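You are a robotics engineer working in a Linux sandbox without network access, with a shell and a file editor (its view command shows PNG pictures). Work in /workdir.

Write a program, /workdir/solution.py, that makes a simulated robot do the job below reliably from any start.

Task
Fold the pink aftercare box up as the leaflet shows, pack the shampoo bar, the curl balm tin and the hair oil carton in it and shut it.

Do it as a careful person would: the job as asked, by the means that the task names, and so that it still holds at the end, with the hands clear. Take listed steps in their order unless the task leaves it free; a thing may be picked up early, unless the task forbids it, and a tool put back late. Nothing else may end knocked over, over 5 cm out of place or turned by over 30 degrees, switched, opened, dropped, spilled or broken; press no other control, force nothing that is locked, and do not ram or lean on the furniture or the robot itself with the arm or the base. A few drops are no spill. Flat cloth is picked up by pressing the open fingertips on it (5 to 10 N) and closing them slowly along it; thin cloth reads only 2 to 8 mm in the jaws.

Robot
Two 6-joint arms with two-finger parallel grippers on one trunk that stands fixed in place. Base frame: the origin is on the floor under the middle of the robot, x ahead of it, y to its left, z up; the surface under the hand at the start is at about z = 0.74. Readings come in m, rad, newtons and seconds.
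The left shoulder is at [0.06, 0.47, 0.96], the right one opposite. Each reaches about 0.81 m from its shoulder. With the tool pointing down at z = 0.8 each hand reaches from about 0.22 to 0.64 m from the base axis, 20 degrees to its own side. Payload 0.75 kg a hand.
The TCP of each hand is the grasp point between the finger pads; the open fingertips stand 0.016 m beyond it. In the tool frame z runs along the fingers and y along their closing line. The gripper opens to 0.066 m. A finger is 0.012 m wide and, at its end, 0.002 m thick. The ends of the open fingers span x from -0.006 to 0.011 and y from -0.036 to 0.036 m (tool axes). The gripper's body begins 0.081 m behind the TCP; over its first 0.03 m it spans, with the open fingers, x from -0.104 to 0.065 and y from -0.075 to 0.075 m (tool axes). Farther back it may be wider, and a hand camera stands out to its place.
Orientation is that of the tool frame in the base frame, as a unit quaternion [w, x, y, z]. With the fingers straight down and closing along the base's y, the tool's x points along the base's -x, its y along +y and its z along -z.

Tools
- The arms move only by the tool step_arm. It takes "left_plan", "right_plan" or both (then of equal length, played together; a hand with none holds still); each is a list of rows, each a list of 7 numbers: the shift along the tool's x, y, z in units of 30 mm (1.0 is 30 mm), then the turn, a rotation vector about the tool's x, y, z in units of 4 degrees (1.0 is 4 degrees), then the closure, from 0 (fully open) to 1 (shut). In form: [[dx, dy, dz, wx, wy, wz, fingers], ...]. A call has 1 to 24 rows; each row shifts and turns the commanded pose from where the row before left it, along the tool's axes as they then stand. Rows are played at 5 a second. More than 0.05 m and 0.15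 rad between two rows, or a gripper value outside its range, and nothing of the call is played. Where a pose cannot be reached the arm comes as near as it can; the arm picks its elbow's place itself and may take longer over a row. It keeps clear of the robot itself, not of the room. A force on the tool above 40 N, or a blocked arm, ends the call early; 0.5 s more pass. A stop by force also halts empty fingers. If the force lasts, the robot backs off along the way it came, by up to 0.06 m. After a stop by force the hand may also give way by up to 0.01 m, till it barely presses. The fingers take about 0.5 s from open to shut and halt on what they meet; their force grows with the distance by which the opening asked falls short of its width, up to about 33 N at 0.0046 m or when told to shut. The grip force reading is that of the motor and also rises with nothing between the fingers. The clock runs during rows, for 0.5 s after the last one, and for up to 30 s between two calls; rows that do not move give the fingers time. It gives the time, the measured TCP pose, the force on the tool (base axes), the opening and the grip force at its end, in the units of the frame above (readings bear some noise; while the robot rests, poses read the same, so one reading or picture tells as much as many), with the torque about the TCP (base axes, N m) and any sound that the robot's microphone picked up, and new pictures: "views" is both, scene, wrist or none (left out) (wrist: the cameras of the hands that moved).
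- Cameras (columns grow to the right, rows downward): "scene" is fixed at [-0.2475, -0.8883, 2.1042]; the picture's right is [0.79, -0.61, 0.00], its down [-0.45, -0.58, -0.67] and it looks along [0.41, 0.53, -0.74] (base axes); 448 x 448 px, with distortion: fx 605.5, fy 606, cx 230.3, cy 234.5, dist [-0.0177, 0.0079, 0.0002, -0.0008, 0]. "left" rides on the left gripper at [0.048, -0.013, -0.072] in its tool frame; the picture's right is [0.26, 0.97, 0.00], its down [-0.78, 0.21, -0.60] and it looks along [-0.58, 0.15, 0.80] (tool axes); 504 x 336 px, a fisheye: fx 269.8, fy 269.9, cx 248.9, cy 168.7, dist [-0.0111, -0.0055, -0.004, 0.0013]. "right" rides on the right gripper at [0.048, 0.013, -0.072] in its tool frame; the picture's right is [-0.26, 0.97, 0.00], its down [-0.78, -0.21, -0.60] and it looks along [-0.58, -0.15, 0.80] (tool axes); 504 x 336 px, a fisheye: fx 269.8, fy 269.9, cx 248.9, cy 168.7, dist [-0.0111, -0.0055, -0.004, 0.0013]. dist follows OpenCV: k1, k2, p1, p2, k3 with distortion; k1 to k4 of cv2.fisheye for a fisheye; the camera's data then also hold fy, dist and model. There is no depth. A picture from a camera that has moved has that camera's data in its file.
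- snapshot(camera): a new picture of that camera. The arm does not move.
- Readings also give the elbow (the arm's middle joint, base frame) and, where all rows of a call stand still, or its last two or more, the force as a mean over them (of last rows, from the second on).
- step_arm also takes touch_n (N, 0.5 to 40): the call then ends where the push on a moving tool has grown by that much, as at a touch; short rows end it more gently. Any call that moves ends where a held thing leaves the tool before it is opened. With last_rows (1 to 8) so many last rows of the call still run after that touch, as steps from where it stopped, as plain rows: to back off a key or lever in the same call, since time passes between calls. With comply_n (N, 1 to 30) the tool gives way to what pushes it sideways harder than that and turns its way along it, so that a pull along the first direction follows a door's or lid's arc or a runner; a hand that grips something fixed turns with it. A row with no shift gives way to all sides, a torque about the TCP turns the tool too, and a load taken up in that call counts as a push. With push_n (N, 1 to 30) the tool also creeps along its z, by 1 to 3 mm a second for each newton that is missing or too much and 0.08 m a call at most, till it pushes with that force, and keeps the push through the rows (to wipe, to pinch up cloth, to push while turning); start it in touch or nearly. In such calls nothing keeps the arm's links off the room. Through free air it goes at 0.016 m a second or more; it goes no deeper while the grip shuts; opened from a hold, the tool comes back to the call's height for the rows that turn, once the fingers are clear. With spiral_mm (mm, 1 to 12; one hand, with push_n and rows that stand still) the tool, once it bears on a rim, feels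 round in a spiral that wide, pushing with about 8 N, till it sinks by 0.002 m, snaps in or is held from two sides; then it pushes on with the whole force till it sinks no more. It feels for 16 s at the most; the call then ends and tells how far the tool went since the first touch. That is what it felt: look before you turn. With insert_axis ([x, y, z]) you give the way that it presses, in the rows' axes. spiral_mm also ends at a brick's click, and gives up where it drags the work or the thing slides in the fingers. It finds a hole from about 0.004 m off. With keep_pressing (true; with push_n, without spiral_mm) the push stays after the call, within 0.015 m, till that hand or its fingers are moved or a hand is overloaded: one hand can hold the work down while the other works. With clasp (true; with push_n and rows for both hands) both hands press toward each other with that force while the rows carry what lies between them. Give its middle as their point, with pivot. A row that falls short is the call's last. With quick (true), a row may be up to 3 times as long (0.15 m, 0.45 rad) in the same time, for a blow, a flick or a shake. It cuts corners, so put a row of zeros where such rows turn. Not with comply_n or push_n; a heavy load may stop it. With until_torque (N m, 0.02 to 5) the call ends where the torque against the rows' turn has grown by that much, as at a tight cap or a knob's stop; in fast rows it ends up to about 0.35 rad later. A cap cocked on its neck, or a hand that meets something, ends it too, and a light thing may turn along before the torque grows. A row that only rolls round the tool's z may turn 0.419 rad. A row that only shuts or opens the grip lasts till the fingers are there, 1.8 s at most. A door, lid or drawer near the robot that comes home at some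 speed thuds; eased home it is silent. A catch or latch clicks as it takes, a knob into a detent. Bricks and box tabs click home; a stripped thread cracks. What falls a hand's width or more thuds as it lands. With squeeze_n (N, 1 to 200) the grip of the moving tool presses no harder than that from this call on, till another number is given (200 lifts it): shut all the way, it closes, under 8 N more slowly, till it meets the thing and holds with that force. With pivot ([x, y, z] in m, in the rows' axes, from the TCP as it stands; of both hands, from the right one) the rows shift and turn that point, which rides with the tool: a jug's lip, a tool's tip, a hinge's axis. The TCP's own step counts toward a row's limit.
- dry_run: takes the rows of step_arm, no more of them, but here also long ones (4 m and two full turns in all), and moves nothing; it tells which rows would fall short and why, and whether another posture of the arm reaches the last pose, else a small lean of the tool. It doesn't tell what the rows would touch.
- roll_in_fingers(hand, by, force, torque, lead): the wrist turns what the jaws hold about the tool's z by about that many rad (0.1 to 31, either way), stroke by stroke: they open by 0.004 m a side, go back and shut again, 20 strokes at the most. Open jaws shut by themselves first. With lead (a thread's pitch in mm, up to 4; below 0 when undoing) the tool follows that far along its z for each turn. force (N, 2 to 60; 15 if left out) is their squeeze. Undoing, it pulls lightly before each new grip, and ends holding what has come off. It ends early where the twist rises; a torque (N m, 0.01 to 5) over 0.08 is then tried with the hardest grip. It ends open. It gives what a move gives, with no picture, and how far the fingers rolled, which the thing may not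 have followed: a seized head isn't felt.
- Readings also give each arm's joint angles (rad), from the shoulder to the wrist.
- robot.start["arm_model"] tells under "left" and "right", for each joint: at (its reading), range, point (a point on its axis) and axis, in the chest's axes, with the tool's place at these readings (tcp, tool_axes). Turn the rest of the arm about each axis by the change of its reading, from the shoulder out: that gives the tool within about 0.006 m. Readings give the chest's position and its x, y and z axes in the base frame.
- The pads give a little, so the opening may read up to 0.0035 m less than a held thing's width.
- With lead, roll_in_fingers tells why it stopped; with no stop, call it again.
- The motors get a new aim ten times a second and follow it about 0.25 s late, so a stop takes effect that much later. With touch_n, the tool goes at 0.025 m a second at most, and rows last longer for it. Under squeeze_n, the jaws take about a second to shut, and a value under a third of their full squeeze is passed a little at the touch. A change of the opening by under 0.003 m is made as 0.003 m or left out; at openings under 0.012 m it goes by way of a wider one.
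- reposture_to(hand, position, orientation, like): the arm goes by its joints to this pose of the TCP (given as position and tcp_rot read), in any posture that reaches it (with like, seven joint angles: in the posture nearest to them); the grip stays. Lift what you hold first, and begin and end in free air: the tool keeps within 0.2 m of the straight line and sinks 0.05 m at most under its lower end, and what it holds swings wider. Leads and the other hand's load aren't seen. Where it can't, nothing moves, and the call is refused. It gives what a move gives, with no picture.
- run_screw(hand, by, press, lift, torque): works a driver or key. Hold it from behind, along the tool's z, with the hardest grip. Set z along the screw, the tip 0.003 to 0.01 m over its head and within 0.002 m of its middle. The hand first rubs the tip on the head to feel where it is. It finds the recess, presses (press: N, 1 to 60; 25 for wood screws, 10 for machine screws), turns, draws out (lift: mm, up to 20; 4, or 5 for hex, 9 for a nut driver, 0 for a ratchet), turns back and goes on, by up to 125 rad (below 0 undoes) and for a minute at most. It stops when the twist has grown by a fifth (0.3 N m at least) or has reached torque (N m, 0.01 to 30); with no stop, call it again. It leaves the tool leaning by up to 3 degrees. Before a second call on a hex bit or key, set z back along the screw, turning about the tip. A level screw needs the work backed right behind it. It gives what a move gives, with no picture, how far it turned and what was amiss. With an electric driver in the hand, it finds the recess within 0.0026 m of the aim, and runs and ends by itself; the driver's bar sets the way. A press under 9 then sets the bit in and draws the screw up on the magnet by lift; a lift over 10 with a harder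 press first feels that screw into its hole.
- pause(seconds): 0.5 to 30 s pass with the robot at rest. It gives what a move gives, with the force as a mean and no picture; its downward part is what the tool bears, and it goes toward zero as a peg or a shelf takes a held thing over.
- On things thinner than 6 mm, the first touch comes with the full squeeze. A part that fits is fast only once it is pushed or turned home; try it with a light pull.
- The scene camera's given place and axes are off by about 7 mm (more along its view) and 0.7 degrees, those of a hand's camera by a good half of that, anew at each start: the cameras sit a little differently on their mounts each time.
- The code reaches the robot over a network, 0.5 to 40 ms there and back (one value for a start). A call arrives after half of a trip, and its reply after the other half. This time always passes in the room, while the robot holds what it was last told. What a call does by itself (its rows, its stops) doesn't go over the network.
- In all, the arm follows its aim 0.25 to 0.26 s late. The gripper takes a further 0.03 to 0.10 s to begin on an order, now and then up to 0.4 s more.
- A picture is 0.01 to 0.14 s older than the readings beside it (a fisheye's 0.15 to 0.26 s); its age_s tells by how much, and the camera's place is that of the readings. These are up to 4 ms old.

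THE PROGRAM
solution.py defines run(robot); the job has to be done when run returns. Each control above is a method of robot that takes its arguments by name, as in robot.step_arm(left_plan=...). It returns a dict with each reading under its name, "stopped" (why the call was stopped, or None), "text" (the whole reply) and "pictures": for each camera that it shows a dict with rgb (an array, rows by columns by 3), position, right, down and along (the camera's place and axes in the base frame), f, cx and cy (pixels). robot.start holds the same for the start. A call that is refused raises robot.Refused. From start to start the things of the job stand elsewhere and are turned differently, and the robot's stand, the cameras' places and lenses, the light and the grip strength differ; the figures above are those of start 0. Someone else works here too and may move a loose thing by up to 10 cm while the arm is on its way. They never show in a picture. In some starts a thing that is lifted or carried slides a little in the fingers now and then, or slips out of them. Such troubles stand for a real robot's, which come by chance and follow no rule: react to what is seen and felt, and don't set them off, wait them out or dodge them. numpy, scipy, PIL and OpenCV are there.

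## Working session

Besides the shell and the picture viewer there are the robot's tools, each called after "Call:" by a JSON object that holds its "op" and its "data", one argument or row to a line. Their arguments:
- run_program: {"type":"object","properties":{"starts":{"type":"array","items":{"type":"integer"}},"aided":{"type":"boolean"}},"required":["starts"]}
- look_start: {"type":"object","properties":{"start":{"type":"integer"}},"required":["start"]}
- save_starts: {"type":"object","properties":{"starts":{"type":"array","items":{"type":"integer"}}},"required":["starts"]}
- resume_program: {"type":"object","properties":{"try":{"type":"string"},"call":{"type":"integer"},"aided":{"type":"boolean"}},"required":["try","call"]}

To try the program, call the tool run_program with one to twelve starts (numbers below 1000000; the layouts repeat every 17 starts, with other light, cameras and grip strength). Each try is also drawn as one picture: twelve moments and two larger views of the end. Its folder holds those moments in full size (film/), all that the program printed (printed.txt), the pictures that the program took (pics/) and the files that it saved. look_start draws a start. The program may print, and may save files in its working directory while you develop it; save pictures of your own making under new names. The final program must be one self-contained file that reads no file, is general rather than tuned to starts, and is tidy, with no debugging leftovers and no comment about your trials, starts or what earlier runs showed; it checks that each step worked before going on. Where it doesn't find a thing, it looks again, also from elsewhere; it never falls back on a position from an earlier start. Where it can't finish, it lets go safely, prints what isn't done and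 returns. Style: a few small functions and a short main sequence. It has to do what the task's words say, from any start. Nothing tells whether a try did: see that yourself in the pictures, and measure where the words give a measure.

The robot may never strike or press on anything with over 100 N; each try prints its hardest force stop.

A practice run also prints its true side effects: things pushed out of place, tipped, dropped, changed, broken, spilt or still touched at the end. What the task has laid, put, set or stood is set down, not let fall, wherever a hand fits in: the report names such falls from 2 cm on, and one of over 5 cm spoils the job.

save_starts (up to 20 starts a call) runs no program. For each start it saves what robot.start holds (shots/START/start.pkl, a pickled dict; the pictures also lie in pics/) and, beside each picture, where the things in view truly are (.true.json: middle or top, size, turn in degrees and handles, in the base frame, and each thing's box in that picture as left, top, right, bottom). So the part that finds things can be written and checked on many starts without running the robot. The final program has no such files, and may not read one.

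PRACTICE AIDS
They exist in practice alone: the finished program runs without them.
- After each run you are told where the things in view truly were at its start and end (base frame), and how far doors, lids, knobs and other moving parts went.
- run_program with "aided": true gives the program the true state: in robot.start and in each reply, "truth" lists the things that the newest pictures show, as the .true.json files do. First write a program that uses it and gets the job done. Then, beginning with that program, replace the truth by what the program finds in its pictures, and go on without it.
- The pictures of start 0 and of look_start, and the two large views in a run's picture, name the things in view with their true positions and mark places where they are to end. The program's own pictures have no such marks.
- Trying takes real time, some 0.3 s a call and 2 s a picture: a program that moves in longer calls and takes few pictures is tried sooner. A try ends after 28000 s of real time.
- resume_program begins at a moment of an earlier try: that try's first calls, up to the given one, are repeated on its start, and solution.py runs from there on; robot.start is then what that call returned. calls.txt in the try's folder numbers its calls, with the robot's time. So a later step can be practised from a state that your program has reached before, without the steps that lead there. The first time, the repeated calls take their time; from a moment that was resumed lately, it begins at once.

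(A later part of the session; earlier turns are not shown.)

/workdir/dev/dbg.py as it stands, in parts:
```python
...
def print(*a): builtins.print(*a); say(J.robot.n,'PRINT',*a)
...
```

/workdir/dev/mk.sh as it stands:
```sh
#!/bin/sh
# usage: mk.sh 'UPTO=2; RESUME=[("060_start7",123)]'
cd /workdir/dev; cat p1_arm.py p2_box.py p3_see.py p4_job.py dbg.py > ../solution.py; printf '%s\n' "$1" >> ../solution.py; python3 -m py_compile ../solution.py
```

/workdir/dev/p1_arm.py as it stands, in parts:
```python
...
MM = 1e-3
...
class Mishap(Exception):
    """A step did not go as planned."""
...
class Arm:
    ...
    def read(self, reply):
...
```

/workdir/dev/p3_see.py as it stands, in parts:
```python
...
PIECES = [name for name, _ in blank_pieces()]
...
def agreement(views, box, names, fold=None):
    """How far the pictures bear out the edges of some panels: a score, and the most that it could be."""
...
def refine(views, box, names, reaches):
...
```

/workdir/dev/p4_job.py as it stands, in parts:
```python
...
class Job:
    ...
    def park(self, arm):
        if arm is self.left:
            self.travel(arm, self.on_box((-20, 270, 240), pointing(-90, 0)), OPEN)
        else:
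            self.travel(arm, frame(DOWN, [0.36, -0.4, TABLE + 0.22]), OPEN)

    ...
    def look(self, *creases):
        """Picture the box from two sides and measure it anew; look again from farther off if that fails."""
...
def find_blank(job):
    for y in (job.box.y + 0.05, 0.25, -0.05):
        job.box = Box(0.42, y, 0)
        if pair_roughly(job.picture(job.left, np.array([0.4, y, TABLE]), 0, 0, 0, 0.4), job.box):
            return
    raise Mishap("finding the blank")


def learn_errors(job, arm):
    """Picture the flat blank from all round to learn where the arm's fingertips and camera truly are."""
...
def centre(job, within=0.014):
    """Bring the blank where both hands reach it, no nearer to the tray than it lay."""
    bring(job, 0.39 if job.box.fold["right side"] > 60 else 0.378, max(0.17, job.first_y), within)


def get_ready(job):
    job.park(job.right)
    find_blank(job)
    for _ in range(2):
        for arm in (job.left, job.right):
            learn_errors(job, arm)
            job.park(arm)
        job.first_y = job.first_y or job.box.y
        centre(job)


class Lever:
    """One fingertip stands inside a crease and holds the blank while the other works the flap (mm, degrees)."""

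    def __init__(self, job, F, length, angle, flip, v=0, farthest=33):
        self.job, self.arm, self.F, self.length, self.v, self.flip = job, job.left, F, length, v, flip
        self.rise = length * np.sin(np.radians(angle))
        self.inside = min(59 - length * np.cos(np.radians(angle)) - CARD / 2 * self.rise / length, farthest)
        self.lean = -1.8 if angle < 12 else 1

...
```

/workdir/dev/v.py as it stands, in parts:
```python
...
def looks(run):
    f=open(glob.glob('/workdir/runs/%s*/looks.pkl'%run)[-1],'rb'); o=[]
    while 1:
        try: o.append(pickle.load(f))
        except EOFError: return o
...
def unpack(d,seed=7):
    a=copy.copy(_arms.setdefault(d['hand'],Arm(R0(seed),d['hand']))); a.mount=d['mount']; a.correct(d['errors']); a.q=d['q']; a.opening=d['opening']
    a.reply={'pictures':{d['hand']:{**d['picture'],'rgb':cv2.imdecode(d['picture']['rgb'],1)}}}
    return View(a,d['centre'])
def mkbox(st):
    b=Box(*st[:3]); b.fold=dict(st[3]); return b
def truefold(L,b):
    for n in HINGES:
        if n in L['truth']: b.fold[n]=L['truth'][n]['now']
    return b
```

```bash
cd /workdir/dev; python3 - <<'E'
s=open('p4_job.py').read()
a=s.index('def get_ready(job):'); b=s.index('class Lever:')
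s=s[:a]+'''def get_ready(job):
    """Measure both arms against the blank, till that was done with the blank lying still where it is to be folded."""
    job.park(job.right)
    find_blank(job)
    for _ in range(5):
        learn_errors(job, job.left)
        x, y, job.first_y = job.box.x, job.box.y, job.first_y or job.box.y
        job.park(job.left)
        learn_errors(job, job.right)
        job.park(job.right)
        job.look()
        centre(job)
        if np.hypot(job.box.x - x, job.box.y - y) < 0.004:
            return
    raise Mishap("measuring the arms against the blank")


'''+s[b:]
open('p4_job.py','w').write(s)
E
./mk.sh ''; for n in 0 1 2 3 4 5 6 8 9 10 11 14; do FAST=1 python3 fake.py $n 2>&1 | tail -2; done
cat > gl.py <<'E'
exec(open('/workdir/dev/v.py').read())
rng=np.random.default_rng(0)
for run in sys.argv[1:]:
  for L in looks(run):
    if L['kind']!='glance': continue
    V=[unpack(d) for d in L['views']]; b=mkbox(L['after']); truefold(L,b) if 'T' in os.environ else 0
    sc,most=agreement(V,b,PIECES); c=copy.copy(b); refine(V,c,[],(8,4,2)); s2,m2=agreement(V,c,PIECES); o=[]
    for r in (.02,.02,.05,.05,.09,.09):
        a=rng.uniform(0,7); d=copy.copy(b); d.x+=r*np.cos(a); d.y+=r*np.sin(a); s3,m3=agreement(V,d,PIECES); o.append('%.2f/%d'%(s3/max(m3,1),m3))
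    print(run,L['n'],V[0].arm.name[0],'%.2f/%d'%(sc/max(most,1),most),'refined %.2f by %.1f %.1f %.1f'%(s2/max(m2,1),(c.x-b.x)/MM,(c.y-b.y)/MM,c.yaw-b.yaw),'| off',*o)
E
sed -i '1a import os' gl.py; T=1 python3 gl.py 065_start16
```

```text
ok 620 calls 1101 s
ok 620 calls 1102 s
ok 620 calls 1098 s
ok 621 calls 1103 s
ok 621 calls 1101 s
call 580 right falls short by 0.007
ok 620 calls 1101 s
ok 620 calls 1100 s
ok 620 calls 1099 s
ok 621 calls 1099 s
call 339 right falls short by 0.008
ok 619 calls 1097 s
ok 620 calls 1098 s
ok 620 calls 1100 s
065_start16 18 l 0.91/149 refined 0.93 by -0.3 -0.0 0.2 | off 0.05/165 0.03/129 0.05/153 0.05/160 0.10/217 0.04/147
065_start16 50 l 0.88/110 refined 0.90 by 0.1 0.6 0.1 | off 0.03/115 0.01/119 0.03/116 0.06/142 0.04/176 0.05/144
065_start16 94 l 0.83/88 refined 0.93 by 0.3 -0.8 -0.1 | off 0.09/94 0.03/92 0.00/120 0.08/83 0.01/139 0.01/90
065_start16 114 l 0.84/114 refined 0.88 by 0.5 -0.2 -0.2 | off 0.04/109 0.14/117 0.03/126 0.03/102 0.05/204 0.05/200
065_start16 130 l 0.74/134 refined 0.84 by -0.2 -1.3 -0.3 | off 0.01/145 0.02/135 0.03/105 0.05/105 0.05/222 0.02/232
065_start16 177 l 0.83/111 refined 0.89 by -0.0 -1.3 -0.2 | off 0.09/121 0.02/112 0.07/81 0.02/131 0.01/150 0.02/81
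065_start16 197 l 0.88/116 refined 0.91 by -0.3 0.0 -0.1 | off 0.06/125 0.26/112 0.02/79 0.01/102 0.02/176 0.07/87
065_start16 219 l 0.89/105 refined 0.90 by 0.3 0.5 -0.1 | off 0.01/114 0.01/103 0.02/93 0.18/132 0.07/77 0.04/173
065_start16 235 r 0.93/88 refined 0.96 by 0.6 0.0 -0.2 | off 0.06/125 0.03/139 0.04/138 0.07/67 0.04/84 0.04/52
065_start16 241 l 0.49/170 refined 0.85 by 2.0 1.1 -0.1 | off 0.03/175 0.06/165 0.05/141 0.02/111 0.04/101 0.01/106
065_start16 255 l 0.75/172 refined 0.82 by -0.1 1.7 -0.2 | off 0.11/156 0.10/162 0.03/145 0.03/167 0.03/71 0.18/197
065_start16 271 r 0.27/83 refined 0.58 by 3.8 -3.5 -1.8 | off 0.10/91 0.14/105 0.09/83 0.11/132 0.10/69 0.07/132
065_start16 276 l 0.53/75 refined 0.92 by -0.8 -3.0 0.2 | off 0.10/88 0.05/76 0.01/99 0.03/90 0.00/81 0.02/41
065_start16 290 l 0.78/112 refined 0.85 by 0.9 0.3 0.1 | off 0.08/105 0.03/118 0.05/86 0.01/118 0.04/122 0.04/33
065_start16 307 l 0.50/89 refined 0.74 by 0.9 -2.3 -0.5 | off 0.05/70 0.03/104 0.03/96 0.03/146 0.02/133 0.06/132
065_start16 333 l 0.64/90 refined 0.73 by 0.0 1.4 0.0 | off 0.12/108 0.05/104 0.11/137 0.05/136 0.04/198 0.04/195
065_start16 339 r 0.79/74 refined 0.91 by 2.1 0.9 -0.4 | off 0.09/104 0.09/113 0.11/201 0.10/189 0.06/87 0.04/75
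065_start16 361 l 0.63/86 refined 0.78 by 0.5 1.5 0.0 | off 0.03/101 0.15/105 0.02/72 0.11/87 0.07/137 0.05/189
065_start16 367 r 0.81/69 refined 0.85 by 1.4 0.6 -0.2 | off 0.12/114 0.13/93 0.06/103 0.06/191 0.06/150 0.04/184
065_start16 389 l 0.68/89 refined 0.72 by -0.3 0.7 -0.1 | off 0.09/105 0.05/85 0.05/115 0.07/120 0.01/210 0.03/194
065_start16 395 r 0.80/73 refined 0.85 by 1.8 0.0 -0.4 | off 0.19/83 0.15/76 0.07/147 0.11/74 0.09/70 0.13/69
```

Call:
{"op": "run_program", "data": {
  "starts": [4,1,8,3],
  "aided": true
}}

```text
start 4: the program ran to its end; ended at 948 s after 557 calls; force stops 2, the hardest at 48 N; side effects: none; picture: runs/066_start4/film.png
truly, at the start (base frame, m): pink aftercare box middle [0.422, 0.079, 0.741], turned 31.0 degrees; shampoo bar middle [0.41, -0.229, 0.754], turned -167.0 degrees; pink aftercare box inside top [0.421, 0.081, 0.743], turned 31.0 degrees; curl balm tin middle [0.423, -0.306, 0.754], turned -179.0 degrees; hair oil carton middle [0.434, -0.378, 0.754], turned -174.0 degrees; pink aftercare box left side middle [0.33, 0.025, 0.741], turned to -0.0 degrees (shut 90.0, open 0.0); pink aftercare box left front ear middle [0.383, -0.063, 0.741], turned to -0.0 degrees (shut 90.0, open 0.0); pink aftercare box left back ear middle [0.279, 0.111, 0.741], turned to 0.0 degrees (shut 90.0, open 0.0); pink aftercare box front wall middle [0.473, -0.008, 0.741], turned to -0.0 degrees (shut 90.0, open 0.0); pink aftercare box wall top middle [0.488, -0.032, 0.741], turned to -0.0 degrees (shut 90.0, open 0.0); pink aftercare box back wall middle [0.37, 0.166, 0.741], turned to -0.0 degrees (shut 90.0, open 0.0); pink aftercare box inner wall middle [0.502, -0.055, 0.741], turned to 0.0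 degrees (shut 90.0, open 0.0); pink aftercare box right side middle [0.513, 0.134, 0.741], turned to -0.0 degrees (shut 90.0, open 0.0); pink aftercare box right front ear middle [0.565, 0.045, 0.741], turned to -0.0 degrees (shut 90.0, open 0.0); pink aftercare box left lid wing middle [0.237, 0.202, 0.741], turned to 0.0 degrees (shut 90.0, open 0.0); goods tray middle [0.422, -0.303, 0.745], turned -171.0 degrees
truly, at the end (base frame, m): pink aftercare box middle [0.379, 0.107, 0.742], turned -2.0 degrees; shampoo bar middle [0.41, -0.229, 0.754], turned -167.0 degrees; pink aftercare box inside top [0.379, 0.109, 0.743], turned -2.0 degrees; curl balm tin middle [0.423, -0.306, 0.754], turned -179.0 degrees; hair oil carton middle [0.434, -0.378, 0.754], turned -174.0 degrees; pink aftercare box lid middle [0.387, 0.304, 0.741], turned to 0.0 degrees (shut 90.0, open 0.0); pink aftercare box lid flap middle [0.39, 0.396, 0.742], turned to 0.1 degrees (shut 90.0, open 0.0); goods tray middle [0.422, -0.303, 0.745], turned -171.0 degrees; pink aftercare box left lid wing middle [0.291, 0.311, 0.742], turned to 0.3 degrees (shut 90.0, open 0.0); pink aftercare box right lid wing middle [0.482, 0.303, 0.742], turned to 0.5 degrees (shut 90.0, open 0.0); pink aftercare box left back ear middle [0.324, 0.183, 0.769], turned to 90.0 degrees (shut 90.0, open 0.0); pink aftercare box right back ear middle [0.438, 0.179, 0.769], turned to 87.9 degrees (shut 90.0, open 0.0); pink aftercare box back wall middle [0.383, 0.208, 0.741], turned to -0.0 degrees (shut 90.0, open 0.0); pink aftercare box left side middle [0.294, 0.111, 0.766], turned to 82.5 degrees (shut 90.0, open 0.0); pink aftercare box right side middle [0.463, 0.104, 0.766], turned to 83.5 degrees (shut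 90.0, open 0.0); pink aftercare box inner wall middle [0.375, 0.025, 0.793], turned to 56.0 degrees (shut 90.0, open 0.0)
truly, parts that move: pink aftercare box left side turns from 90 (shut) to 0 (open) degrees: -0 at the start, -0 to 144.9 on the way, 82.5 at the end; pink aftercare box left front ear turns from 90 (shut) to 0 (open) degrees: -0 at the start, -18.4 to 162.1 on the way, 89.2 at the end; pink aftercare box left back ear turns from 90 (shut) to 0 (open) degrees: 0 at the start, -18.6 to 163.9 on the way, 90 at the end; pink aftercare box front wall turns from 90 (shut) to 0 (open) degrees: -0 at the start, -4.8 to 92 on the way, 50.6 at the end; pink aftercare box wall top turns from 90 (shut) to 0 (open) degrees: -0 at the start, -0.2 to 97.4 on the way, 55.6 at the end; pink aftercare box back wall turns from 90 (shut) to 0 (open) degrees: -0 at the start, -1.1 to 1.6 on the way, -0 at the end; pink aftercare box inner wall turns from 90 (shut) to 0 (open) degrees: 0 at the start, 0 to 97 on the way, 56 at the end; pink aftercare box right side turns from 90 (shut) to 0 (open) degrees: -0 at the start, -0 to 143.5 on the way, 83.5 at the end
rolling the front wall in - stopped in row 2 (right hand): the force on the tool passed its limit at 48 N (the readings are from after the stop); the commanded pose is now the measured one
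rolling the front wall in - stopped in row 2 (right hand): the force on the tool passed its limit at 42 N (the readings are from after the stop); the commanded pose is now the measured one
Not done: rolling the front wall in

start 1: the program ran to its end; ended at 1171 s after 665 calls; force stops 1, the hardest at 42 N; side effects: none; picture: runs/066_start1/film.png
truly, at the start (base frame, m): pink aftercare box middle [0.371, 0.029, 0.741], turned 13.0 degrees; shampoo bar middle [0.289, -0.333, 0.754], turned -64.0 degrees; pink aftercare box inside top [0.37, 0.031, 0.743], turned 13.0 degrees; curl balm tin middle [0.361, -0.303, 0.754], turned -76.0 degrees; hair oil carton middle [0.429, -0.275, 0.754], turned -71.0 degrees; pink aftercare box left side middle [0.267, 0.005, 0.741], turned to -0.0 degrees (shut 90.0, open 0.0); pink aftercare box left front ear middle [0.291, -0.094, 0.741], turned to -0.0 degrees (shut 90.0, open 0.0); pink aftercare box left back ear middle [0.244, 0.103, 0.741], turned to 0.0 degrees (shut 90.0, open 0.0); pink aftercare box front wall middle [0.394, -0.069, 0.741], turned to -0.0 degrees (shut 90.0, open 0.0); pink aftercare box wall top middle [0.4, -0.096, 0.741], turned to -0.0 degrees (shut 90.0, open 0.0); pink aftercare box back wall middle [0.348, 0.128, 0.741], turned to -0.0 degrees (shut 90.0, open 0.0); pink aftercare box inner wall middle [0.406, -0.123, 0.741], turned to 0.0 degrees (shut 90.0, open 0.0); pink aftercare box right side middle [0.474, 0.054, 0.741], turned to -0.0 degrees (shut 90.0, open 0.0); pink aftercare box right front ear middle [0.497, -0.046, 0.741], turned to -0.0 degrees (shut 90.0, open 0.0); pink aftercare box left lid wing middle [0.232, 0.203, 0.741], turned to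 0.0 degrees (shut 90.0, open 0.0); pink aftercare box right back ear middle [0.451, 0.152, 0.741], turned to 0.0 degrees (shut 90.0, open 0.0)
truly, at the end (base frame, m): pink aftercare box middle [0.369, 0.077, 0.741], turned 2.0 degrees; shampoo bar middle [0.289, -0.333, 0.754], turned -64.0 degrees; pink aftercare box inside top [0.369, 0.079, 0.743], turned 2.0 degrees; curl balm tin middle [0.361, -0.303, 0.754], turned -76.0 degrees; hair oil carton middle [0.429, -0.275, 0.754], turned -71.0 degrees; pink aftercare box lid flap middle [0.361, 0.305, 0.871], turned to 71.2 degrees (shut 90.0, open 0.0); pink aftercare box left lid wing middle [0.287, 0.242, 0.828], turned to 90.4 degrees (shut 90.0, open 0.0); pink aftercare box lid middle [0.363, 0.253, 0.811], turned to 0.2 degrees (shut 90.0, open 0.0); pink aftercare box right lid wing middle [0.44, 0.247, 0.828], turned to 91.0 degrees (shut 90.0, open 0.0); goods tray middle [0.359, -0.304, 0.745], turned -68.0 degrees; pink aftercare box back wall middle [0.366, 0.174, 0.756], turned to 34.8 degrees (shut 90.0, open 0.0); pink aftercare box left back ear middle [0.312, 0.148, 0.767], turned to 90.4 degrees (shut 90.0, open 0.0); pink aftercare box right back ear middle [0.421, 0.152, 0.767], turned to 90.0 degrees (shut 90.0, open 0.0); pink aftercare box left side middle [0.287, 0.074, 0.766], turned to 88.9 degrees (shut 90.0, open 0.0); pink aftercare box right side middle [0.451, 0.08, 0.766], turned to 88.9 degrees (shut 90.0, open 0.0); pink aftercare box wall top middle [0.372, 0.004, 0.791], turned to 81.2 degrees (shut 90.0, open 0.0)
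truly, parts that move: pink aftercare box left side turns from 90 (shut) to 0 (open) degrees: -0 at the start, -0 to 147.5 on the way, 88.9 at the end; pink aftercare box left front ear turns from 90 (shut) to 0 (open) degrees: -0 at the start, -25 to 162.2 on the way, 89.6 at the end; pink aftercare box left back ear turns from 90 (shut) to 0 (open) degrees: 0 at the start, -25.3 to 164.7 on the way, 90.4 at the end; pink aftercare box front wall turns from 90 (shut) to 0 (open) degrees: -0 at the start, -4.5 to 90.7 on the way, 89.5 at the end; pink aftercare box wall top turns from 90 (shut) to 0 (open) degrees: -0 at the start, -0.1 to 97.3 on the way, 81.2 at the end; pink aftercare box back wall turns from 90 (shut) to 0 (open) degrees: -0 at the start, -1.3 to 34.8 on the way, 34.8 at the end; pink aftercare box inner wall turns from 90 (shut) to 0 (open) degrees: 0 at the start, 0 to 107.8 on the way, 97.8 at the end; pink aftercare box right side turns from 90 (shut) to 0 (open) degrees: -0 at the start, -0 to 144.7 on the way, 88.9 at the end
folding the back wall - stopped in row 4 (left hand): the force on the tool passed its limit at 42 N (the readings are from after the stop); the commanded pose is now the measured one
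Not done: finding the shampoo bar

start 8: the program ran to its end; ended at 952 s after 557 calls; force stops 2, the hardest at 48 N; side effects: none; picture: runs/066_start8/film.png
truly, at the start (base frame, m): pink aftercare box middle [0.477, 0.137, 0.741], turned 24.0 degrees; shampoo bar middle [0.512, -0.22, 0.754], turned 86.0 degrees; pink aftercare box inside top [0.476, 0.139, 0.743], turned 24.0 degrees; curl balm tin middle [0.435, -0.209, 0.754], turned 74.0 degrees; hair oil carton middle [0.362, -0.199, 0.754], turned 79.0 degrees; goods tray middle [0.438, -0.21, 0.745], turned 82.0 degrees; pink aftercare box left side middle [0.38, 0.093, 0.741], turned to -0.0 degrees (shut 90.0, open 0.0); pink aftercare box left back ear middle [0.339, 0.185, 0.741], turned to 0.0 degrees (shut 90.0, open 0.0); pink aftercare box left front ear middle [0.423, 0.0, 0.741], turned to -0.0 degrees (shut 90.0, open 0.0); pink aftercare box back wall middle [0.435, 0.229, 0.741], turned to -0.0 degrees (shut 90.0, open 0.0); pink aftercare box front wall middle [0.519, 0.045, 0.741], turned to -0.0 degrees (shut 90.0, open 0.0); pink aftercare box left lid wing middle [0.307, 0.28, 0.741], turned to 0.0 degrees (shut 90.0, open 0.0); pink aftercare box wall top middle [0.53, 0.02, 0.741], turned to -0.0 degrees (shut 90.0, open 0.0); pink aftercare box inner wall middle [0.542, -0.005, 0.741], turned to 0.0 degrees (shut 90.0, open 0.0); pink aftercare box lid middle [0.395, 0.317, 0.741], turned to 0.0 degrees (shut 90.0, open 0.0); pink aftercare box right side middle [0.574, 0.181, 0.741], turned to -0.0 degrees (shut 90.0, open 0.0)
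truly, at the end (base frame, m): pink aftercare box middle [0.389, 0.1, 0.742], turned -7.0 degrees; shampoo bar middle [0.512, -0.22, 0.754], turned 86.0 degrees; pink aftercare box inside top [0.389, 0.102, 0.743], turned -7.0 degrees; curl balm tin middle [0.435, -0.209, 0.754], turned 74.0 degrees; hair oil carton middle [0.362, -0.199, 0.754], turned 79.0 degrees; pink aftercare box lid middle [0.411, 0.296, 0.741], turned to 0.0 degrees (shut 90.0, open 0.0); pink aftercare box lid flap middle [0.421, 0.387, 0.742], turned to 0.0 degrees (shut 90.0, open 0.0); pink aftercare box left lid wing middle [0.316, 0.31, 0.742], turned to 0.3 degrees (shut 90.0, open 0.0); pink aftercare box right lid wing middle [0.506, 0.288, 0.742], turned to 0.2 degrees (shut 90.0, open 0.0); pink aftercare box left back ear middle [0.34, 0.179, 0.769], turned to 90.5 degrees (shut 90.0, open 0.0); pink aftercare box back wall middle [0.4, 0.201, 0.742], turned to -0.0 degrees (shut 90.0, open 0.0); pink aftercare box right back ear middle [0.454, 0.167, 0.769], turned to 89.1 degrees (shut 90.0, open 0.0); goods tray middle [0.438, -0.21, 0.745], turned 82.0 degrees; pink aftercare box left side middle [0.305, 0.11, 0.766], turned to 83.6 degrees (shut 90.0, open 0.0); pink aftercare box right side middle [0.472, 0.09, 0.766], turned to 83.1 degrees (shut 90.0, open 0.0); pink aftercare box inner wall middle [0.379, 0.016, 0.797], turned to 46.3 degrees (shut 90.0, open 0.0)
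truly, parts that move: pink aftercare box left side turns from 90 (shut) to 0 (open) degrees: -0 at the start, -0 to 145.9 on the way, 83.6 at the end; pink aftercare box left back ear turns from 90 (shut) to 0 (open) degrees: 0 at the start, -21.3 to 164.6 on the way, 90.5 at the end; pink aftercare box left front ear turns from 90 (shut) to 0 (open) degrees: -0 at the start, -21 to 162.9 on the way, 89 at the end; pink aftercare box back wall turns from 90 (shut) to 0 (open) degrees: -0 at the start, -1.1 to 1.1 on the way, -0 at the end; pink aftercare box front wall turns from 90 (shut) to 0 (open) degrees: -0 at the start, -3.8 to 92.6 on the way, 50.6 at the end; pink aftercare box left lid wing turns from 90 (shut) to 0 (open) degrees: 0 at the start, 0 to 0.3 on the way, 0.3 at the end; pink aftercare box wall top turns from 90 (shut) to 0 (open) degrees: -0 at the start, -0.1 to 97.4 on the way, 54.9 at the end; pink aftercare box inner wall turns from 90 (shut) to 0 (open) degrees: 0 at the start, 0 to 82.3 on the way, 46.3 at the end
rolling the front wall in - stopped in row 2 (right hand): the force on the tool passed its limit at 47 N (the readings are from after the stop); the commanded pose is now the measured one
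rolling the front wall in - stopped in row 2 (right hand): the force on the tool passed its limit at 48 N (the readings are from after the stop); the commanded pose is now the measured one
Not done: rolling the front wall in

start 3: the program ran to its end; ended at 1136 s after 687 calls; force stops 3, the hardest at 55 N; side effects: none; picture: runs/066_start3/film.png
truly, at the start (base frame, m): pink aftercare box middle [0.437, -0.007, 0.741], turned -6.0 degrees; shampoo bar middle [0.496, -0.285, 0.754], turned 124.0 degrees; pink aftercare box inside top [0.437, -0.006, 0.743], turned -6.0 degrees; curl balm tin middle [0.428, -0.325, 0.754], turned 112.0 degrees; hair oil carton middle [0.365, -0.361, 0.754], turned 117.0 degrees; pink aftercare box left side middle [0.331, 0.004, 0.741], turned to -0.0 degrees (shut 90.0, open 0.0); pink aftercare box left front ear middle [0.321, -0.098, 0.741], turned to -0.0 degrees (shut 90.0, open 0.0); pink aftercare box left back ear middle [0.342, 0.104, 0.741], turned to 0.0 degrees (shut 90.0, open 0.0); pink aftercare box front wall middle [0.427, -0.108, 0.741], turned to -0.0 degrees (shut 90.0, open 0.0); pink aftercare box back wall middle [0.448, 0.093, 0.741], turned to -0.0 degrees (shut 90.0, open 0.0); pink aftercare box wall top middle [0.424, -0.136, 0.741], turned to -0.0 degrees (shut 90.0, open 0.0); pink aftercare box inner wall middle [0.421, -0.163, 0.741], turned to 0.0 degrees (shut 90.0, open 0.0); goods tray middle [0.431, -0.323, 0.745], turned 120.0 degrees; pink aftercare box left lid wing middle [0.363, 0.202, 0.741], turned to 0.0 degrees (shut 90.0, open 0.0); pink aftercare box right side middle [0.543, -0.018, 0.741], turned to -0.0 degrees (shut 90.0, open 0.0); pink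 aftercare box lid middle [0.458, 0.189, 0.741], turned to 0.0 degrees (shut 90.0, open 0.0)
truly, at the end (base frame, m): pink aftercare box middle [0.365, 0.089, 0.741], turned -5.0 degrees; shampoo bar middle [0.496, -0.285, 0.754], turned 124.0 degrees; pink aftercare box inside top [0.365, 0.09, 0.743], turned -5.0 degrees; curl balm tin middle [0.428, -0.325, 0.754], turned 112.0 degrees; hair oil carton middle [0.365, -0.361, 0.754], turned 117.0 degrees; pink aftercare box lid middle [0.384, 0.285, 0.741], turned to 0.0 degrees (shut 90.0, open 0.0); pink aftercare box lid flap middle [0.393, 0.376, 0.742], turned to 0.0 degrees (shut 90.0, open 0.0); goods tray middle [0.431, -0.323, 0.745], turned 120.0 degrees; pink aftercare box left lid wing middle [0.289, 0.297, 0.742], turned to 0.3 degrees (shut 90.0, open 0.0); pink aftercare box right lid wing middle [0.48, 0.279, 0.742], turned to 0.1 degrees (shut 90.0, open 0.0); pink aftercare box left back ear middle [0.317, 0.167, 0.767], turned to 90.7 degrees (shut 90.0, open 0.0); pink aftercare box back wall middle [0.375, 0.19, 0.741], turned to 0.0 degrees (shut 90.0, open 0.0); pink aftercare box right back ear middle [0.428, 0.157, 0.769], turned to 89.2 degrees (shut 90.0, open 0.0); pink aftercare box left side middle [0.283, 0.097, 0.766], turned to 87.3 degrees (shut 90.0, open 0.0); pink aftercare box right side middle [0.449, 0.081, 0.766], turned to 84.2 degrees (shut 90.0, open 0.0); pink aftercare box inner wall middle [0.357, 0.004, 0.799], turned to 42.1 degrees (shut 90.0, open 0.0)
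truly, parts that move: pink aftercare box left side turns from 90 (shut) to 0 (open) degrees: -0 at the start, -0 to 153.2 on the way, 87.3 at the end; pink aftercare box left front ear turns from 90 (shut) to 0 (open) degrees: -0 at the start, -51.5 to 162.3 on the way, 88 at the end; pink aftercare box left back ear turns from 90 (shut) to 0 (open) degrees: 0 at the start, -51.4 to 164.9 on the way, 90.7 at the end; pink aftercare box front wall turns from 90 (shut) to 0 (open) degrees: -0 at the start, -3.3 to 90.8 on the way, 50.6 at the end; pink aftercare box back wall turns from 90 (shut) to 0 (open) degrees: -0 at the start, -1 to 1.1 on the way, 0 at the end; pink aftercare box wall top turns from 90 (shut) to 0 (open) degrees: -0 at the start, -0.1 to 97.4 on the way, 55.2 at the end; pink aftercare box inner wall turns from 90 (shut) to 0 (open) degrees: 0 at the start, -0.1 to 73.2 on the way, 42.1 at the end; pink aftercare box left lid wing turns from 90 (shut) to 0 (open) degrees: 0 at the start, 0 to 0.3 on the way, 0.3 at the end
folding the left side - stopped in row 1 (left hand): the force on the tool passed its limit at 43 N (the readings are from after the stop); the commanded pose is now the measured one
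rolling the front wall in - stopped in row 2 (right hand): the force on the tool passed its limit at 45 N (the readings are from after the stop); the commanded pose is now the measured one
rolling the front wall in - stopped in row 2 (right hand): the force on the tool passed its limit at 55 N (the readings are from after the stop); the commanded pose is now the measured one
Not done: rolling the front wall in
```

```bash
cd /workdir/runs; for s in 4 1; do echo == $s; grep -v '^ ' 066_start$s/log.txt | cut -c1-190; done
```

```text
== 4
0 STAGE get_ready t0 real 0
16 CAL left 6 0.24 [ 0.2  0.2 -0.2 -0.  -0.7  2.4] [-0.  -0.   0.7 -2.1  1.4 -5.2] [-0.3  0.1  0.1] (422 77 31)
30 CAL right 6 0.24 [-1.2 -0.6  0.8  3.7  1.1 -3.6] [ 6.  -3.1 -0.3  1.4 -0.2 -4.5] [-0.5  0.4  0.2] (422 77 31)
36 LOOK t55 q0.93 (423 77 31) err 0 0 0.0 peak 10
61 LOOK t91 q0.94 (389 157 7) err -0 0 -0.0 peak 21
86 LOOK t128 q0.94 (383 166 2) err 1 1 0.2 peak 22
98 CAL left 6 0.23 [ 0.   0.1  0.1 -0.  -0.8  2.4] [-0.  -0.   1.6 -2.2  0.8 -4.9] [-0.3  0.1  0. ] (383 168 2)
112 CAL right 6 0.18 [-1.1 -0.8  0.8  3.7  1.2 -3.7] [ 7.7 -1.6 -1.9  1.7 -0.1 -4.7] [-0.5  0.3  0.3] (383 168 2)
118 LOOK t180 q0.95 (384 167 2) err 1 1 0.4 peak 8
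118 STAGE fold_sides t180 real 154
163 LOOK t264 q0.94 (375 170 1) err 0 2 0.7 rsi:40 peak 28
183 LOOK t299 q0.93 (372 171 1) err 0 1 0.6 rsi:70 peak 26
204 LOOK t329 q0.93 (366 173 1) err 1 1 0.2 rsi:82 rfe:1 rbe:-0 peak 25
216 LOOK t352 q0.93 (391 169 -0) err 0 2 0.1 peak 7
260 LOOK t430 q0.94 (395 166 -1) err -0 2 0.5 lsi:68 peak 33
282 LOOK t460 q0.94 (403 165 -1) err 1 1 0.7 lsi:83 lfe:-3 lbe:-1 peak 28
282 STAGE fold_ears t460 real 439
300 LOOK t498 q0.93 (403 165 -1) err 1 1 0.8 rfe:91[88] peak 12
313 LOOK t527 q0.94 (403 165 -1) err 1 1 0.8 rfe:91[88] rbe:90 peak 12
335 LOOK t569 q0.93 (406 164 -2) err 1 2 0.6 rfe:91[88] lfe:91 peak 15
348 LOOK t599 q0.94 (405 164 -1) err 1 1 -0.0 rfe:91[88] lbe:91 peak 9
351 STAGE fold_front t604 real 611
378 LOOK t654 q0.93 (407 173 -1) err 1 2 0.3 lsi:77 rfe:85[82] lfe:84 wt:0[3] iw:0 peak 31
406 LOOK t704 q0.95 (407 179 -1) err 1 2 -0.1 wt:10 iw:4 peak 33
434 LOOK t743 q0.93 (405 180 -1) err 1 1 -0.1 rfe:90 lfe:91 fw:45 wt:15 iw:6 peak 17
447 LOOK t768 q0.92 (371 73 -1) err 1 2 0.5 peak 10
467 STOP stopped in row 2 (right hand): the held thing left the tool; the commanded pose is now the measured one
486 LOOK t828 q0.49 (376 65 -1) err 4 -30 0.0 rsi:88[84] lsi:78[82] rbe:22[90] lbe:3[90] fw:91[51] wt:80[55] iw:100[56] rlw:4[0] llw:78[0] lf:98[0] peak 28
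490 LOOK t836 q0.65 (377 64 -1) err 5 -32 0.0 rsi:88[84] lsi:77[82] rfe:84[88] rbe:-3[90] lfe:84[88] lbe:9[90] fw:93[51] wt:30[55] iw:106[56] bw:33[-0] rlw:98[0] llw:78[0] lf:98[0] peak 9
510 STOP stopped in row 2 (right hand): the force on the tool passed its limit at 48 N (the readings are from after the
510 PRINT rolling the front wall in - stopped in row 2 (right hand): the force on the tool passed its limit at 48 N (the readings are from after the stop); the commanded pose is now the meas
522 LOOK t892 q0.60 (380 70 -2) err 4 -30 0.2 rsi:88[84] lsi:77[82] rfe:84[88] rbe:-3[88] lfe:84[89] lbe:8[90] fw:91[51] wt:30[56] iw:106[54] bw:32[-0] li:16[0] rlw:100[0] llw:80[0] lf:98[0]
541 STOP stopped in row 2 (right hand): the force on the tool passed its limit at 42 N (the readings are from after the
541 PRINT rolling the front wall in - stopped in row 2 (right hand): the force on the tool passed its limit at 42 N (the readings are from after the stop); the commanded pose is now the meas
553 LOOK t943 q0.52 (384 73 -2) err 4 -32 0.1 rsi:89[84] lsi:77[82] rfe:84[88] rbe:-4[88] lfe:84[89] lbe:7[90] fw:92[51] wt:30[56] iw:106[56] bw:33[-0] li:16[0] rlw:100[0] llw:80[0] lf:98[0]
553 PRINT Not done: rolling the front wall in
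== 1
0 STAGE get_ready t0 real 0
16 CAL left 6 0.27 [-0.4  0.1  0.1  1.7 -1.1 -0.9] [ 0.1  0.2  0.7 -1.1  2.4  2.2] [-0.3  0.2  0.2] (371 27 13)
30 CAL right 6 0.21 [-0.9 -0.3  0.4  2.4  0.1 -1.9] [ 1.9 -0.3 -0.7 -2.1  5.4  7.7] [-0.1  0.2  0.1] (371 27 13)
36 LOOK t61 q0.94 (372 27 13) err 0 0 0.0 peak 9
61 LOOK t98 q0.91 (383 159 3) err 1 -0 0.0 peak 24
73 CAL left 6 0.24 [-0.1 -0.   0.1  1.7 -1.  -1.2] [ 0.   0.   0.2 -1.   2.8  2.2] [-0.3  0.3  0.2] (381 157 2)
87 CAL right 6 0.21 [-1.5  0.   0.1  2.4  0.1 -1.9] [-7.5  0.4 -0.2 -2.3  5.2  7.7] [-0.2  0.1  0.1] (381 157 2)
93 LOOK t151 q0.94 (382 156 2) err -1 -2 -0.6 peak 8
93 STAGE fold_sides t151 real 117
138 LOOK t236 q0.95 (373 159 2) err -2 -2 -0.4 rsi:39 peak 29
158 LOOK t268 q0.94 (370 159 1) err -1 -3 -0.9 rsi:71 peak 25
179 LOOK t298 q0.93 (365 161 1) err -1 -2 -1.1 rsi:83 rfe:-5 rbe:-6 peak 23
191 LOOK t321 q0.94 (391 170 0) err -1 -2 -1.0 peak 8
237 LOOK t401 q0.95 (395 169 -1) err -1 -3 -0.8 lsi:40 peak 32
250 STOP stopped in row 5 (left hand): the held thing left the tool; the commanded pose is now the measured one
259 LOOK t436 q0.94 (407 165 -1) err -1 -3 -1.2 lsi:74 peak 26
281 LOOK t468 q0.90 (416 164 -1) err -1 -3 -0.7 lsi:85 lfe:-7 lbe:-6 peak 26
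281 STAGE fold_ears t468 real 432
293 LOOK t491 q0.94 (388 170 -0) err -1 -3 -0.6 peak 10
311 LOOK t529 q0.94 (386 171 0) err -1 -3 -0.8 rfe:90 peak 12
324 LOOK t558 q0.94 (386 171 0) err -1 -3 -0.7 rbe:90 peak 12
346 LOOK t600 q0.90 (389 171 -1) err -1 -2 -0.3 lfe:90 peak 12
359 LOOK t632 q0.92 (388 172 -1) err -1 -2 -0.3 lbe:91 peak 8
362 STAGE fold_front t637 real 619
389 LOOK t688 q0.92 (388 175 -1) err -1 -3 -0.6 rfe:87 lfe:81 wt:0 iw:0 peak 33
416 LOOK t740 q0.95 (396 185 -5) err -1 -3 -1.1 lfe:78 wt:11[6] iw:4[10] peak 31
443 LOOK t779 q0.94 (393 187 -5) err -0 -3 -1.1 lsi:81 rfe:89 lfe:90 fw:45 wt:15[11] iw:7[13] peak 18
456 LOOK t804 q0.95 (371 76 -1) err -1 -2 -1.0 wt:14[11] iw:6[13] peak 9
485 KEY heard click, click
494 LOOK t864 q0.95 (368 79 1) err -1 -2 -0.5 fw:89 peak 26
494 STAGE fold_lid t864 real 863
518 LOOK t905 q0.81 (368 76 1) err -1 -1 -0.3 wt:79[82] bw:35 li:0 rlw:0 llw:0 lf:0 peak 11
531 LOOK t938 q0.66 (368 77 1) err -2 -1 -1.2 wt:79[82] bw:35 li:0 rlw:78 lf:0[-3] peak 8
544 LOOK t970 q0.71 (368 77 1) err -3 -1 -0.3 wt:78[82] bw:34 li:0 llw:81 lf:0[-4] peak 8
558 LOOK t1001 q0.74 (368 77 1) err -2 -2 -1.1 wt:78[82] bw:0[3] li:0 lf:74 peak 8
579 LOOK t1033 q0.86 (367 77 1) err -3 -2 -0.8 wt:78[82] bw:0 li:0 rlw:91 peak 24
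601 LOOK t1068 q0.83 (367 77 1) err -2 -1 -0.8 wt:78[82] bw:0 li:0 llw:92 peak 25
608 STOP stopped in row 4 (left hand): the force on the tool passed its limit at 42 N (the readings are from after the 
608 PRINT folding the back wall - stopped in row 4 (left hand): the force on the tool passed its limit at 42 N (the readings are from after the stop); the commanded pose is now the measured 
619 LOOK t1097 q0.86 (368 76 1) err -2 -2 -1.0 wt:78[82] bw:6 li:0 peak 11
644 LOOK t1139 q0.92 (368 74 1) err -2 -1 -0.9 wt:78[82] bw:35 li:0 peak 15
653 LOOK t1156 q0.92 (368 74 1) err -1 -1 -0.8 wt:77[81] peak 5
653 STAGE pack t1156 real 1278
661 PRINT Not done: finding the shampoo bar
```

```bash
cd /workdir/runs; sed -n '/^447 LOOK/,/^486 LOOK/p' 066_start4/log.txt | cut -c1-150; echo == 1;  sed -n '/^456 LOOK/,/^494 LOOK/p' 066_start1/log.txt | cut -c1-150; for s in 8 3; do echo == $s; awk '/curl 20 86/{c++} c==1' 066_start$s/log.txt | sed -n '1,/LOOK/p' | cut -c1-150; done
```

```text
447 LOOK t768 q0.92 (371 73 -1) err 1 2 0.5 peak 10
  449 l glance 0.56 of 100 err 1 2 0.5
  453 l holds 2,46,4 e2,-0,0 w 0.0 g 25.9 F-0,1,15 (370 74 0 y-1 t0) rsi:84
  457 r curl 20 86 -48,-119,78 e2,2,1 w 52.5 g 0.1 F-3,-5,1 (370 74 0 y-1 t0) fw:69 wt:17
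  458 r curl -14 89 -50,-89,77 e-0,-1,-3 w 55.2 g 0.0 F-3,-6,1 (370 74 0 y-1 t0) fw:88 wt:19
  459 r curl -25 81 -50,-79,72 e0,-0,-1 w 58.5 g 0.0 F-3,-7,4 (370 74 0 y-1 t0) rfe:92 lfe:95 fw:91 wt:29 iw:13
  460 r curl -32 72 -50,-73,65 e0,-0,-1 w 58.5 g 0.6 F-2,-5,6 (370 74 0 y-1 t0) lsi:79 rfe:99 lfe:97 wt:35 iw:24
  461 r curl -35 62 -50,-68,58 e0,1,0 w 55.8 g 0.8 F-3,-3,5 (370 74 0 y-1 t0) lsi:81 rfe:95 wt:46 iw:30
  462 r curl -35 52 -50,-67,49 e0,1,-0 w 52.2 g 0.9 F-3,-4,5 (370 74 0 y-1 t0) lsi:85 lfe:95 fw:88 wt:65
  463 r curl -34 42 -50,-66,39 e0,-1,-3 w 45.9 g 0.7 F-3,-5,4 (370 74 0 y-1 t0) rsi:88 lsi:88 rfe:89 lfe:89 fw:86 wt:83 iw:34
  464 r curl -33 31 -50,-65,31 e0,-1,-0 w 39.9 g 0.7 F-3,-6,6 (370 73 0 y-1 t0) rsi:90 lsi:90 wt:97
  465 r curl -31 21 -49,-64,24 e1,0,1 w 37.2 g 0.9 F-2,-5,4 (370 73 0 y-1 t0) fw:88 iw:43
  466 r curl -28 12 -49,-60,19 e1,5,5 w 34.5 g 0.0 F0,-0,6 (370 73 0 y-1 t0) iw:46
467 STOP stopped in row 2 (right hand): the held thing left the tool; the commanded pose is now the measured one
  468 r curl -25 5 -48,-63,12 e2,3,6 w 27.9 g 2.6 F1,1,3 (370 74 0 y-1 t0) iw:57
  469 r pinch -47,-67,12 e3,6,5 w 15.3 g 22.5 F1,1,2 (371 75 0 y-1 t0) rsi:88 lsi:88 wt:75 iw:95
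  471 r eased -47,-67,12 e3,6,5 w 15.6 g 8.1 F2,3,1 (371 75 0 y-1 t0)
  476 l press 65,-70,55 e5,0,0 w 0.0 g 25.5 F-0,0,10 (371 75 0 y-1 t0) iw:97
  477 l press 65,-70,55 e5,0,0 w 0.0 g 26.2 F0,-1,16 (371 75 0 y-1 t0)
  478 l press 65,-70,55 e5,0,-0 w 0.0 g 25.5 F8,-7,26 (371 75 0 y-1 t0)
  480 r off -47,-48,92 e3,4,10 w 65.7 g 0.0 F1,2,-4 (371 98 1 y-1 t0) rsi:84 lsi:82 lfe:88 fw:51 wt:55 iw:56
486 LOOK t828 q0.49 (376 65 -1) err 4 -30 0.0 rsi:88[84] lsi:78[82] rbe:22[90] lbe:3[90] fw:91[51] wt:80[55] iw:100[56] rlw:4[0] llw:78[0] lf:98[0] pe
== 1
456 LOOK t804 q0.95 (371 76 -1) err -1 -2 -1.0 wt:14[11] iw:6[13] peak 9
  458 l glance 0.75 of 75 err -1 -2 -1.0
  462 l holds 0,45,4 e0,-1,0 w 0.0 g 24.8 F-1,0,16 (372 80 0 y0 t0) rsi:84
  466 r curl 20 86 -48,-121,79 e2,1,1 w 52.2 g 0.1 F-3,-5,0 (372 80 0 y0 t0) fw:66
  467 r curl -14 89 -50,-90,79 e-0,-1,-1 w 55.1 g 0.1 F-2,-5,0 (372 80 0 y0 t0) fw:87 wt:13 iw:15
  468 r curl -25 81 -50,-80,71 e-0,-1,-1 w 58.1 g 0.2 F-3,-5,4 (372 80 0 y0 t0) rfe:91 lfe:92 fw:91 wt:20 iw:22
  469 r curl -32 72 -50,-74,66 e-0,-1,-0 w 58.5 g 0.1 F-2,-6,6 (372 80 0 y0 t0) wt:27 iw:30
  470 r curl -35 62 -50,-70,57 e-0,-1,-0 w 55.9 g 0.7 F-2,-3,5 (372 80 0 y0 t0) lfe:94 fw:89 wt:45 iw:33
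  471 r curl -35 52 -50,-68,49 e-0,-1,-1 w 52.9 g 1.3 F-3,-4,6 (372 80 0 y0 t0) lsi:84 lfe:92 fw:87 wt:61 iw:36
  472 r curl -34 42 -50,-67,40 e-0,-1,-1 w 46.2 g 0.9 F-2,-4,4 (372 80 0 y0 t0) rsi:87 lsi:87 rfe:89 lfe:89 wt:76 iw:39
  473 r curl -33 31 -50,-66,30 e-0,-2,-1 w 42.5 g 0.4 F-3,-6,5 (372 80 0 y0 t0) rsi:90 lsi:90 wt:93 iw:37
  474 r curl -31 21 -50,-63,24 e-0,1,1 w 37.0 g 1.0 F-3,-4,4 (372 80 0 y0 t0) fw:88 wt:97 iw:44
  475 r curl -28 12 -51,-63,17 e-1,2,3 w 32.9 g 0.4 F-3,-4,5 (372 80 0 y0 t0) iw:52
  476 r curl -25 5 -51,-63,11 e-1,3,4 w 27.0 g 0.8 F-2,-3,6 (372 80 0 y0 t0) iw:59
  477 r pinch -50,-70,10 e0,3,3 w 8.1 g 32.5 F0,1,10 (373 81 0 y0 t0) fw:90 wt:72 iw:108
  479 r eased -50,-70,10 e0,3,3 w 8.9 g 12.4 F1,2,3 (373 81 0 y0 t0) wt:76 iw:105
  484 l press 60,-71,54 e0,-0,-1 w 0.0 g 25.4 F-3,1,15 (372 82 1 y0 t0)
485 KEY heard click, click
  485 l press 60,-70,54 e0,0,-1 w 0.0 g 24.8 F4,-4,25 (372 82 1 y0 t0) wt:82 iw:99
  487 r off -50,-51,79 e0,0,-2 w 65.9 g 0.1 F1,2,-3 (369 83 1 y1 t0)
494 LOOK t864 q0.95 (368 79 1) err -1 -2 -0.5 fw:89 peak 26
== 8
  459 r curl 20 86 -49,-122,78 e1,-0,1 w 54.5 g 0.0 F-3,-5,1 (378 73 0 y-1 t0) fw:67 wt:15
  460 r curl -14 89 -52,-90,78 e-2,-2,-2 w 54.3 g 0.0 F-3,-6,0 (378 73 0 y-1 t0) fw:87
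  461 r curl -25 81 -52,-80,71 e-2,-1,-2 w 57.5 g 0.1 F-4,-5,3 (378 73 0 y-1 t0) rfe:92 lfe:93 fw:91 wt:24 iw:18
  462 r curl -32 72 -52,-74,64 e-2,-1,-2 w 57.5 g 0.4 F-3,-5,6 (378 73 0 y-1 t0) rfe:96 lfe:95 wt:35 iw:26
  463 r curl -35 62 -52,-69,57 e-2,-0,-0 w 55.1 g 1.3 F-3,-4,5 (378 73 0 y-1 t0) lfe:97 wt:47 iw:28
  464 r curl -35 52 -52,-67,49 e-2,-0,-0 w 52.7 g 1.3 F-2,-4,6 (379 73 0 y-1 t0) lsi:85 fw:89 wt:63 iw:31
  465 r curl -34 42 -52,-67,39 e-2,-1,-2 w 46.4 g 1.1 F-3,-4,4 (379 73 0 y-1 t0) rsi:88 lsi:88 rfe:91 lfe:91 wt:81 iw:35
  466 r curl -33 31 -51,-65,31 e-1,-1,-1 w 42.7 g 0.1 F-5,-4,4 (379 73 0 y-1 t0) rsi:90 lsi:90 wt:96 iw:32
  467 r curl -31 21 -51,-63,24 e-1,1,1 w 37.3 g 0.9 F-2,-5,5 (379 73 0 y-1 t0) wt:97 iw:42
  468 r curl -28 12 -51,-62,17 e-1,3,3 w 31.6 g 0.8 F-3,-5,5 (379 73 0 y-1 t0) iw:50
  469 r curl -25 5 -50,-63,10 e0,3,4 w 28.6 g 2.7 F-1,-2,7 (379 73 0 y-1 t0) iw:57
  470 r pinch -50,-66,9 e0,7,3 w 20.3 g 22.5 F2,5,8 (379 74 0 y-1 t0) wt:86 iw:79
  472 r eased -50,-66,9 e0,7,3 w 20.3 g 8.4 F0,0,3 (379 74 0 y-1 t0) iw:81
  477 l press 60,-71,53 e-0,-1,-2 w 0.0 g 17.4 F-6,6,18 (379 74 1 y-1 t0) wt:84
  478 l press 60,-71,53 e-0,-0,-2 w 0.0 g 17.7 F-8,5,24 (379 74 1 y-1 t0)
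  479 l press 60,-71,52 e-0,-0,-3 w 0.0 g 17.5 F-6,3,31 (379 74 1 y-1 t0)
  481 r off -51,-51,79 e-1,0,-2 w 65.9 g 0.1 F1,2,-3 (378 94 1 y-2 t0) rsi:83 lsi:84 rfe:88 lfe:88 fw:51 wt:55 iw:48
488 LOOK t834 q0.50 (373 62 -2) err 3 -30 -0.2 rsi:88[83] lsi:79[84] rbe:22[90] lbe:9[91] fw:90[51] wt:80[55] iw:0[48] llw:78[0] peak 32
== 3
  590 r curl 20 86 -50,-120,78 e0,1,1 w 53.2 g 0.1 F-3,-5,-1 (359 58 0 y-2 t0) fw:67
  591 r curl -14 89 -53,-87,79 e-3,1,-1 w 56.0 g 0.0 F-3,-6,1 (359 58 0 y-2 t0) rfe:89 fw:87 wt:20
  592 r curl -25 81 -53,-79,70 e-3,-0,-2 w 59.2 g 0.1 F-3,-5,3 (359 58 0 y-2 t0) rfe:91 fw:90 wt:29 iw:18
  593 r curl -32 72 -52,-74,65 e-2,-1,-1 w 59.2 g 0.3 F-4,-6,4 (359 58 0 y-2 t0) wt:38 iw:24
  594 r curl -35 62 -52,-69,57 e-2,-0,-0 w 56.4 g 0.9 F-2,-5,4 (359 58 0 y-2 t0) rfe:95 lfe:92 wt:51 iw:26
  595 r curl -35 52 -52,-69,49 e-2,-1,-0 w 51.2 g 0.5 F-3,-5,4 (359 58 0 y-2 t0) rfe:92 lfe:89 fw:86 wt:71
  596 r curl -34 42 -52,-67,39 e-2,-2,-2 w 46.0 g 0.4 F-3,-6,4 (359 58 0 y-2 t0) rsi:89 lsi:89 rfe:89 wt:88
  597 r curl -33 31 -52,-64,32 e-2,0,1 w 41.2 g 0.5 F-3,-6,5 (359 58 0 y-2 t0) fw:88 wt:97 iw:29
  598 r curl -31 21 -51,-62,25 e-1,2,2 w 38.4 g 1.0 F-4,-5,5 (359 58 0 y-2 t0) iw:38
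  599 r curl -28 12 -51,-61,19 e-1,4,6 w 34.0 g 3.3 F-1,-3,8 (359 58 0 y-2 t0) iw:45
600 STOP stopped in row 2 (right hand): the held thing left the tool; the commanded pose is now the measured one
  601 r curl -25 5 -49,-64,13 e1,2,7 w 28.0 g 4.6 F-2,-4,5 (359 58 0 y-2 t0) iw:56
  602 r pinch -48,-64,13 e2,9,7 w 21.2 g 20.2 F3,7,2 (360 61 0 y-2 t0) wt:91 iw:71
  604 r eased -49,-65,13 e1,8,7 w 21.2 g 7.9 F4,8,2 (360 60 0 y-2 t0)
  609 l press 67,-71,53 e7,-0,-2 w 0.0 g 19.5 F-3,2,5 (360 60 0 y-2 t0) iw:73
  610 l press 67,-71,53 e7,-0,-2 w 0.0 g 19.3 F7,-8,13 (360 60 0 y-2 t0)
  611 l press 67,-71,53 e7,-0,-2 w 0.0 g 19.9 F5,-7,20 (359 59 0 y-2 t0)
  613 r off -50,-46,90 e-0,6,8 w 66.0 g 0.0 F0,-0,-3 (359 85 1 y-3 t0) rsi:84 rfe:87 fw:51 wt:55 iw:42
619 LOOK t1021 q0.48 (376 71 -0) err 14 -21 2.3 rsi:88[84] lsi:83[87] rfe:90[87] rbe:23[90] lbe:10[91] fw:88[51] wt:80[55] iw:4[42] llw:78[0] lf:46[0]
```

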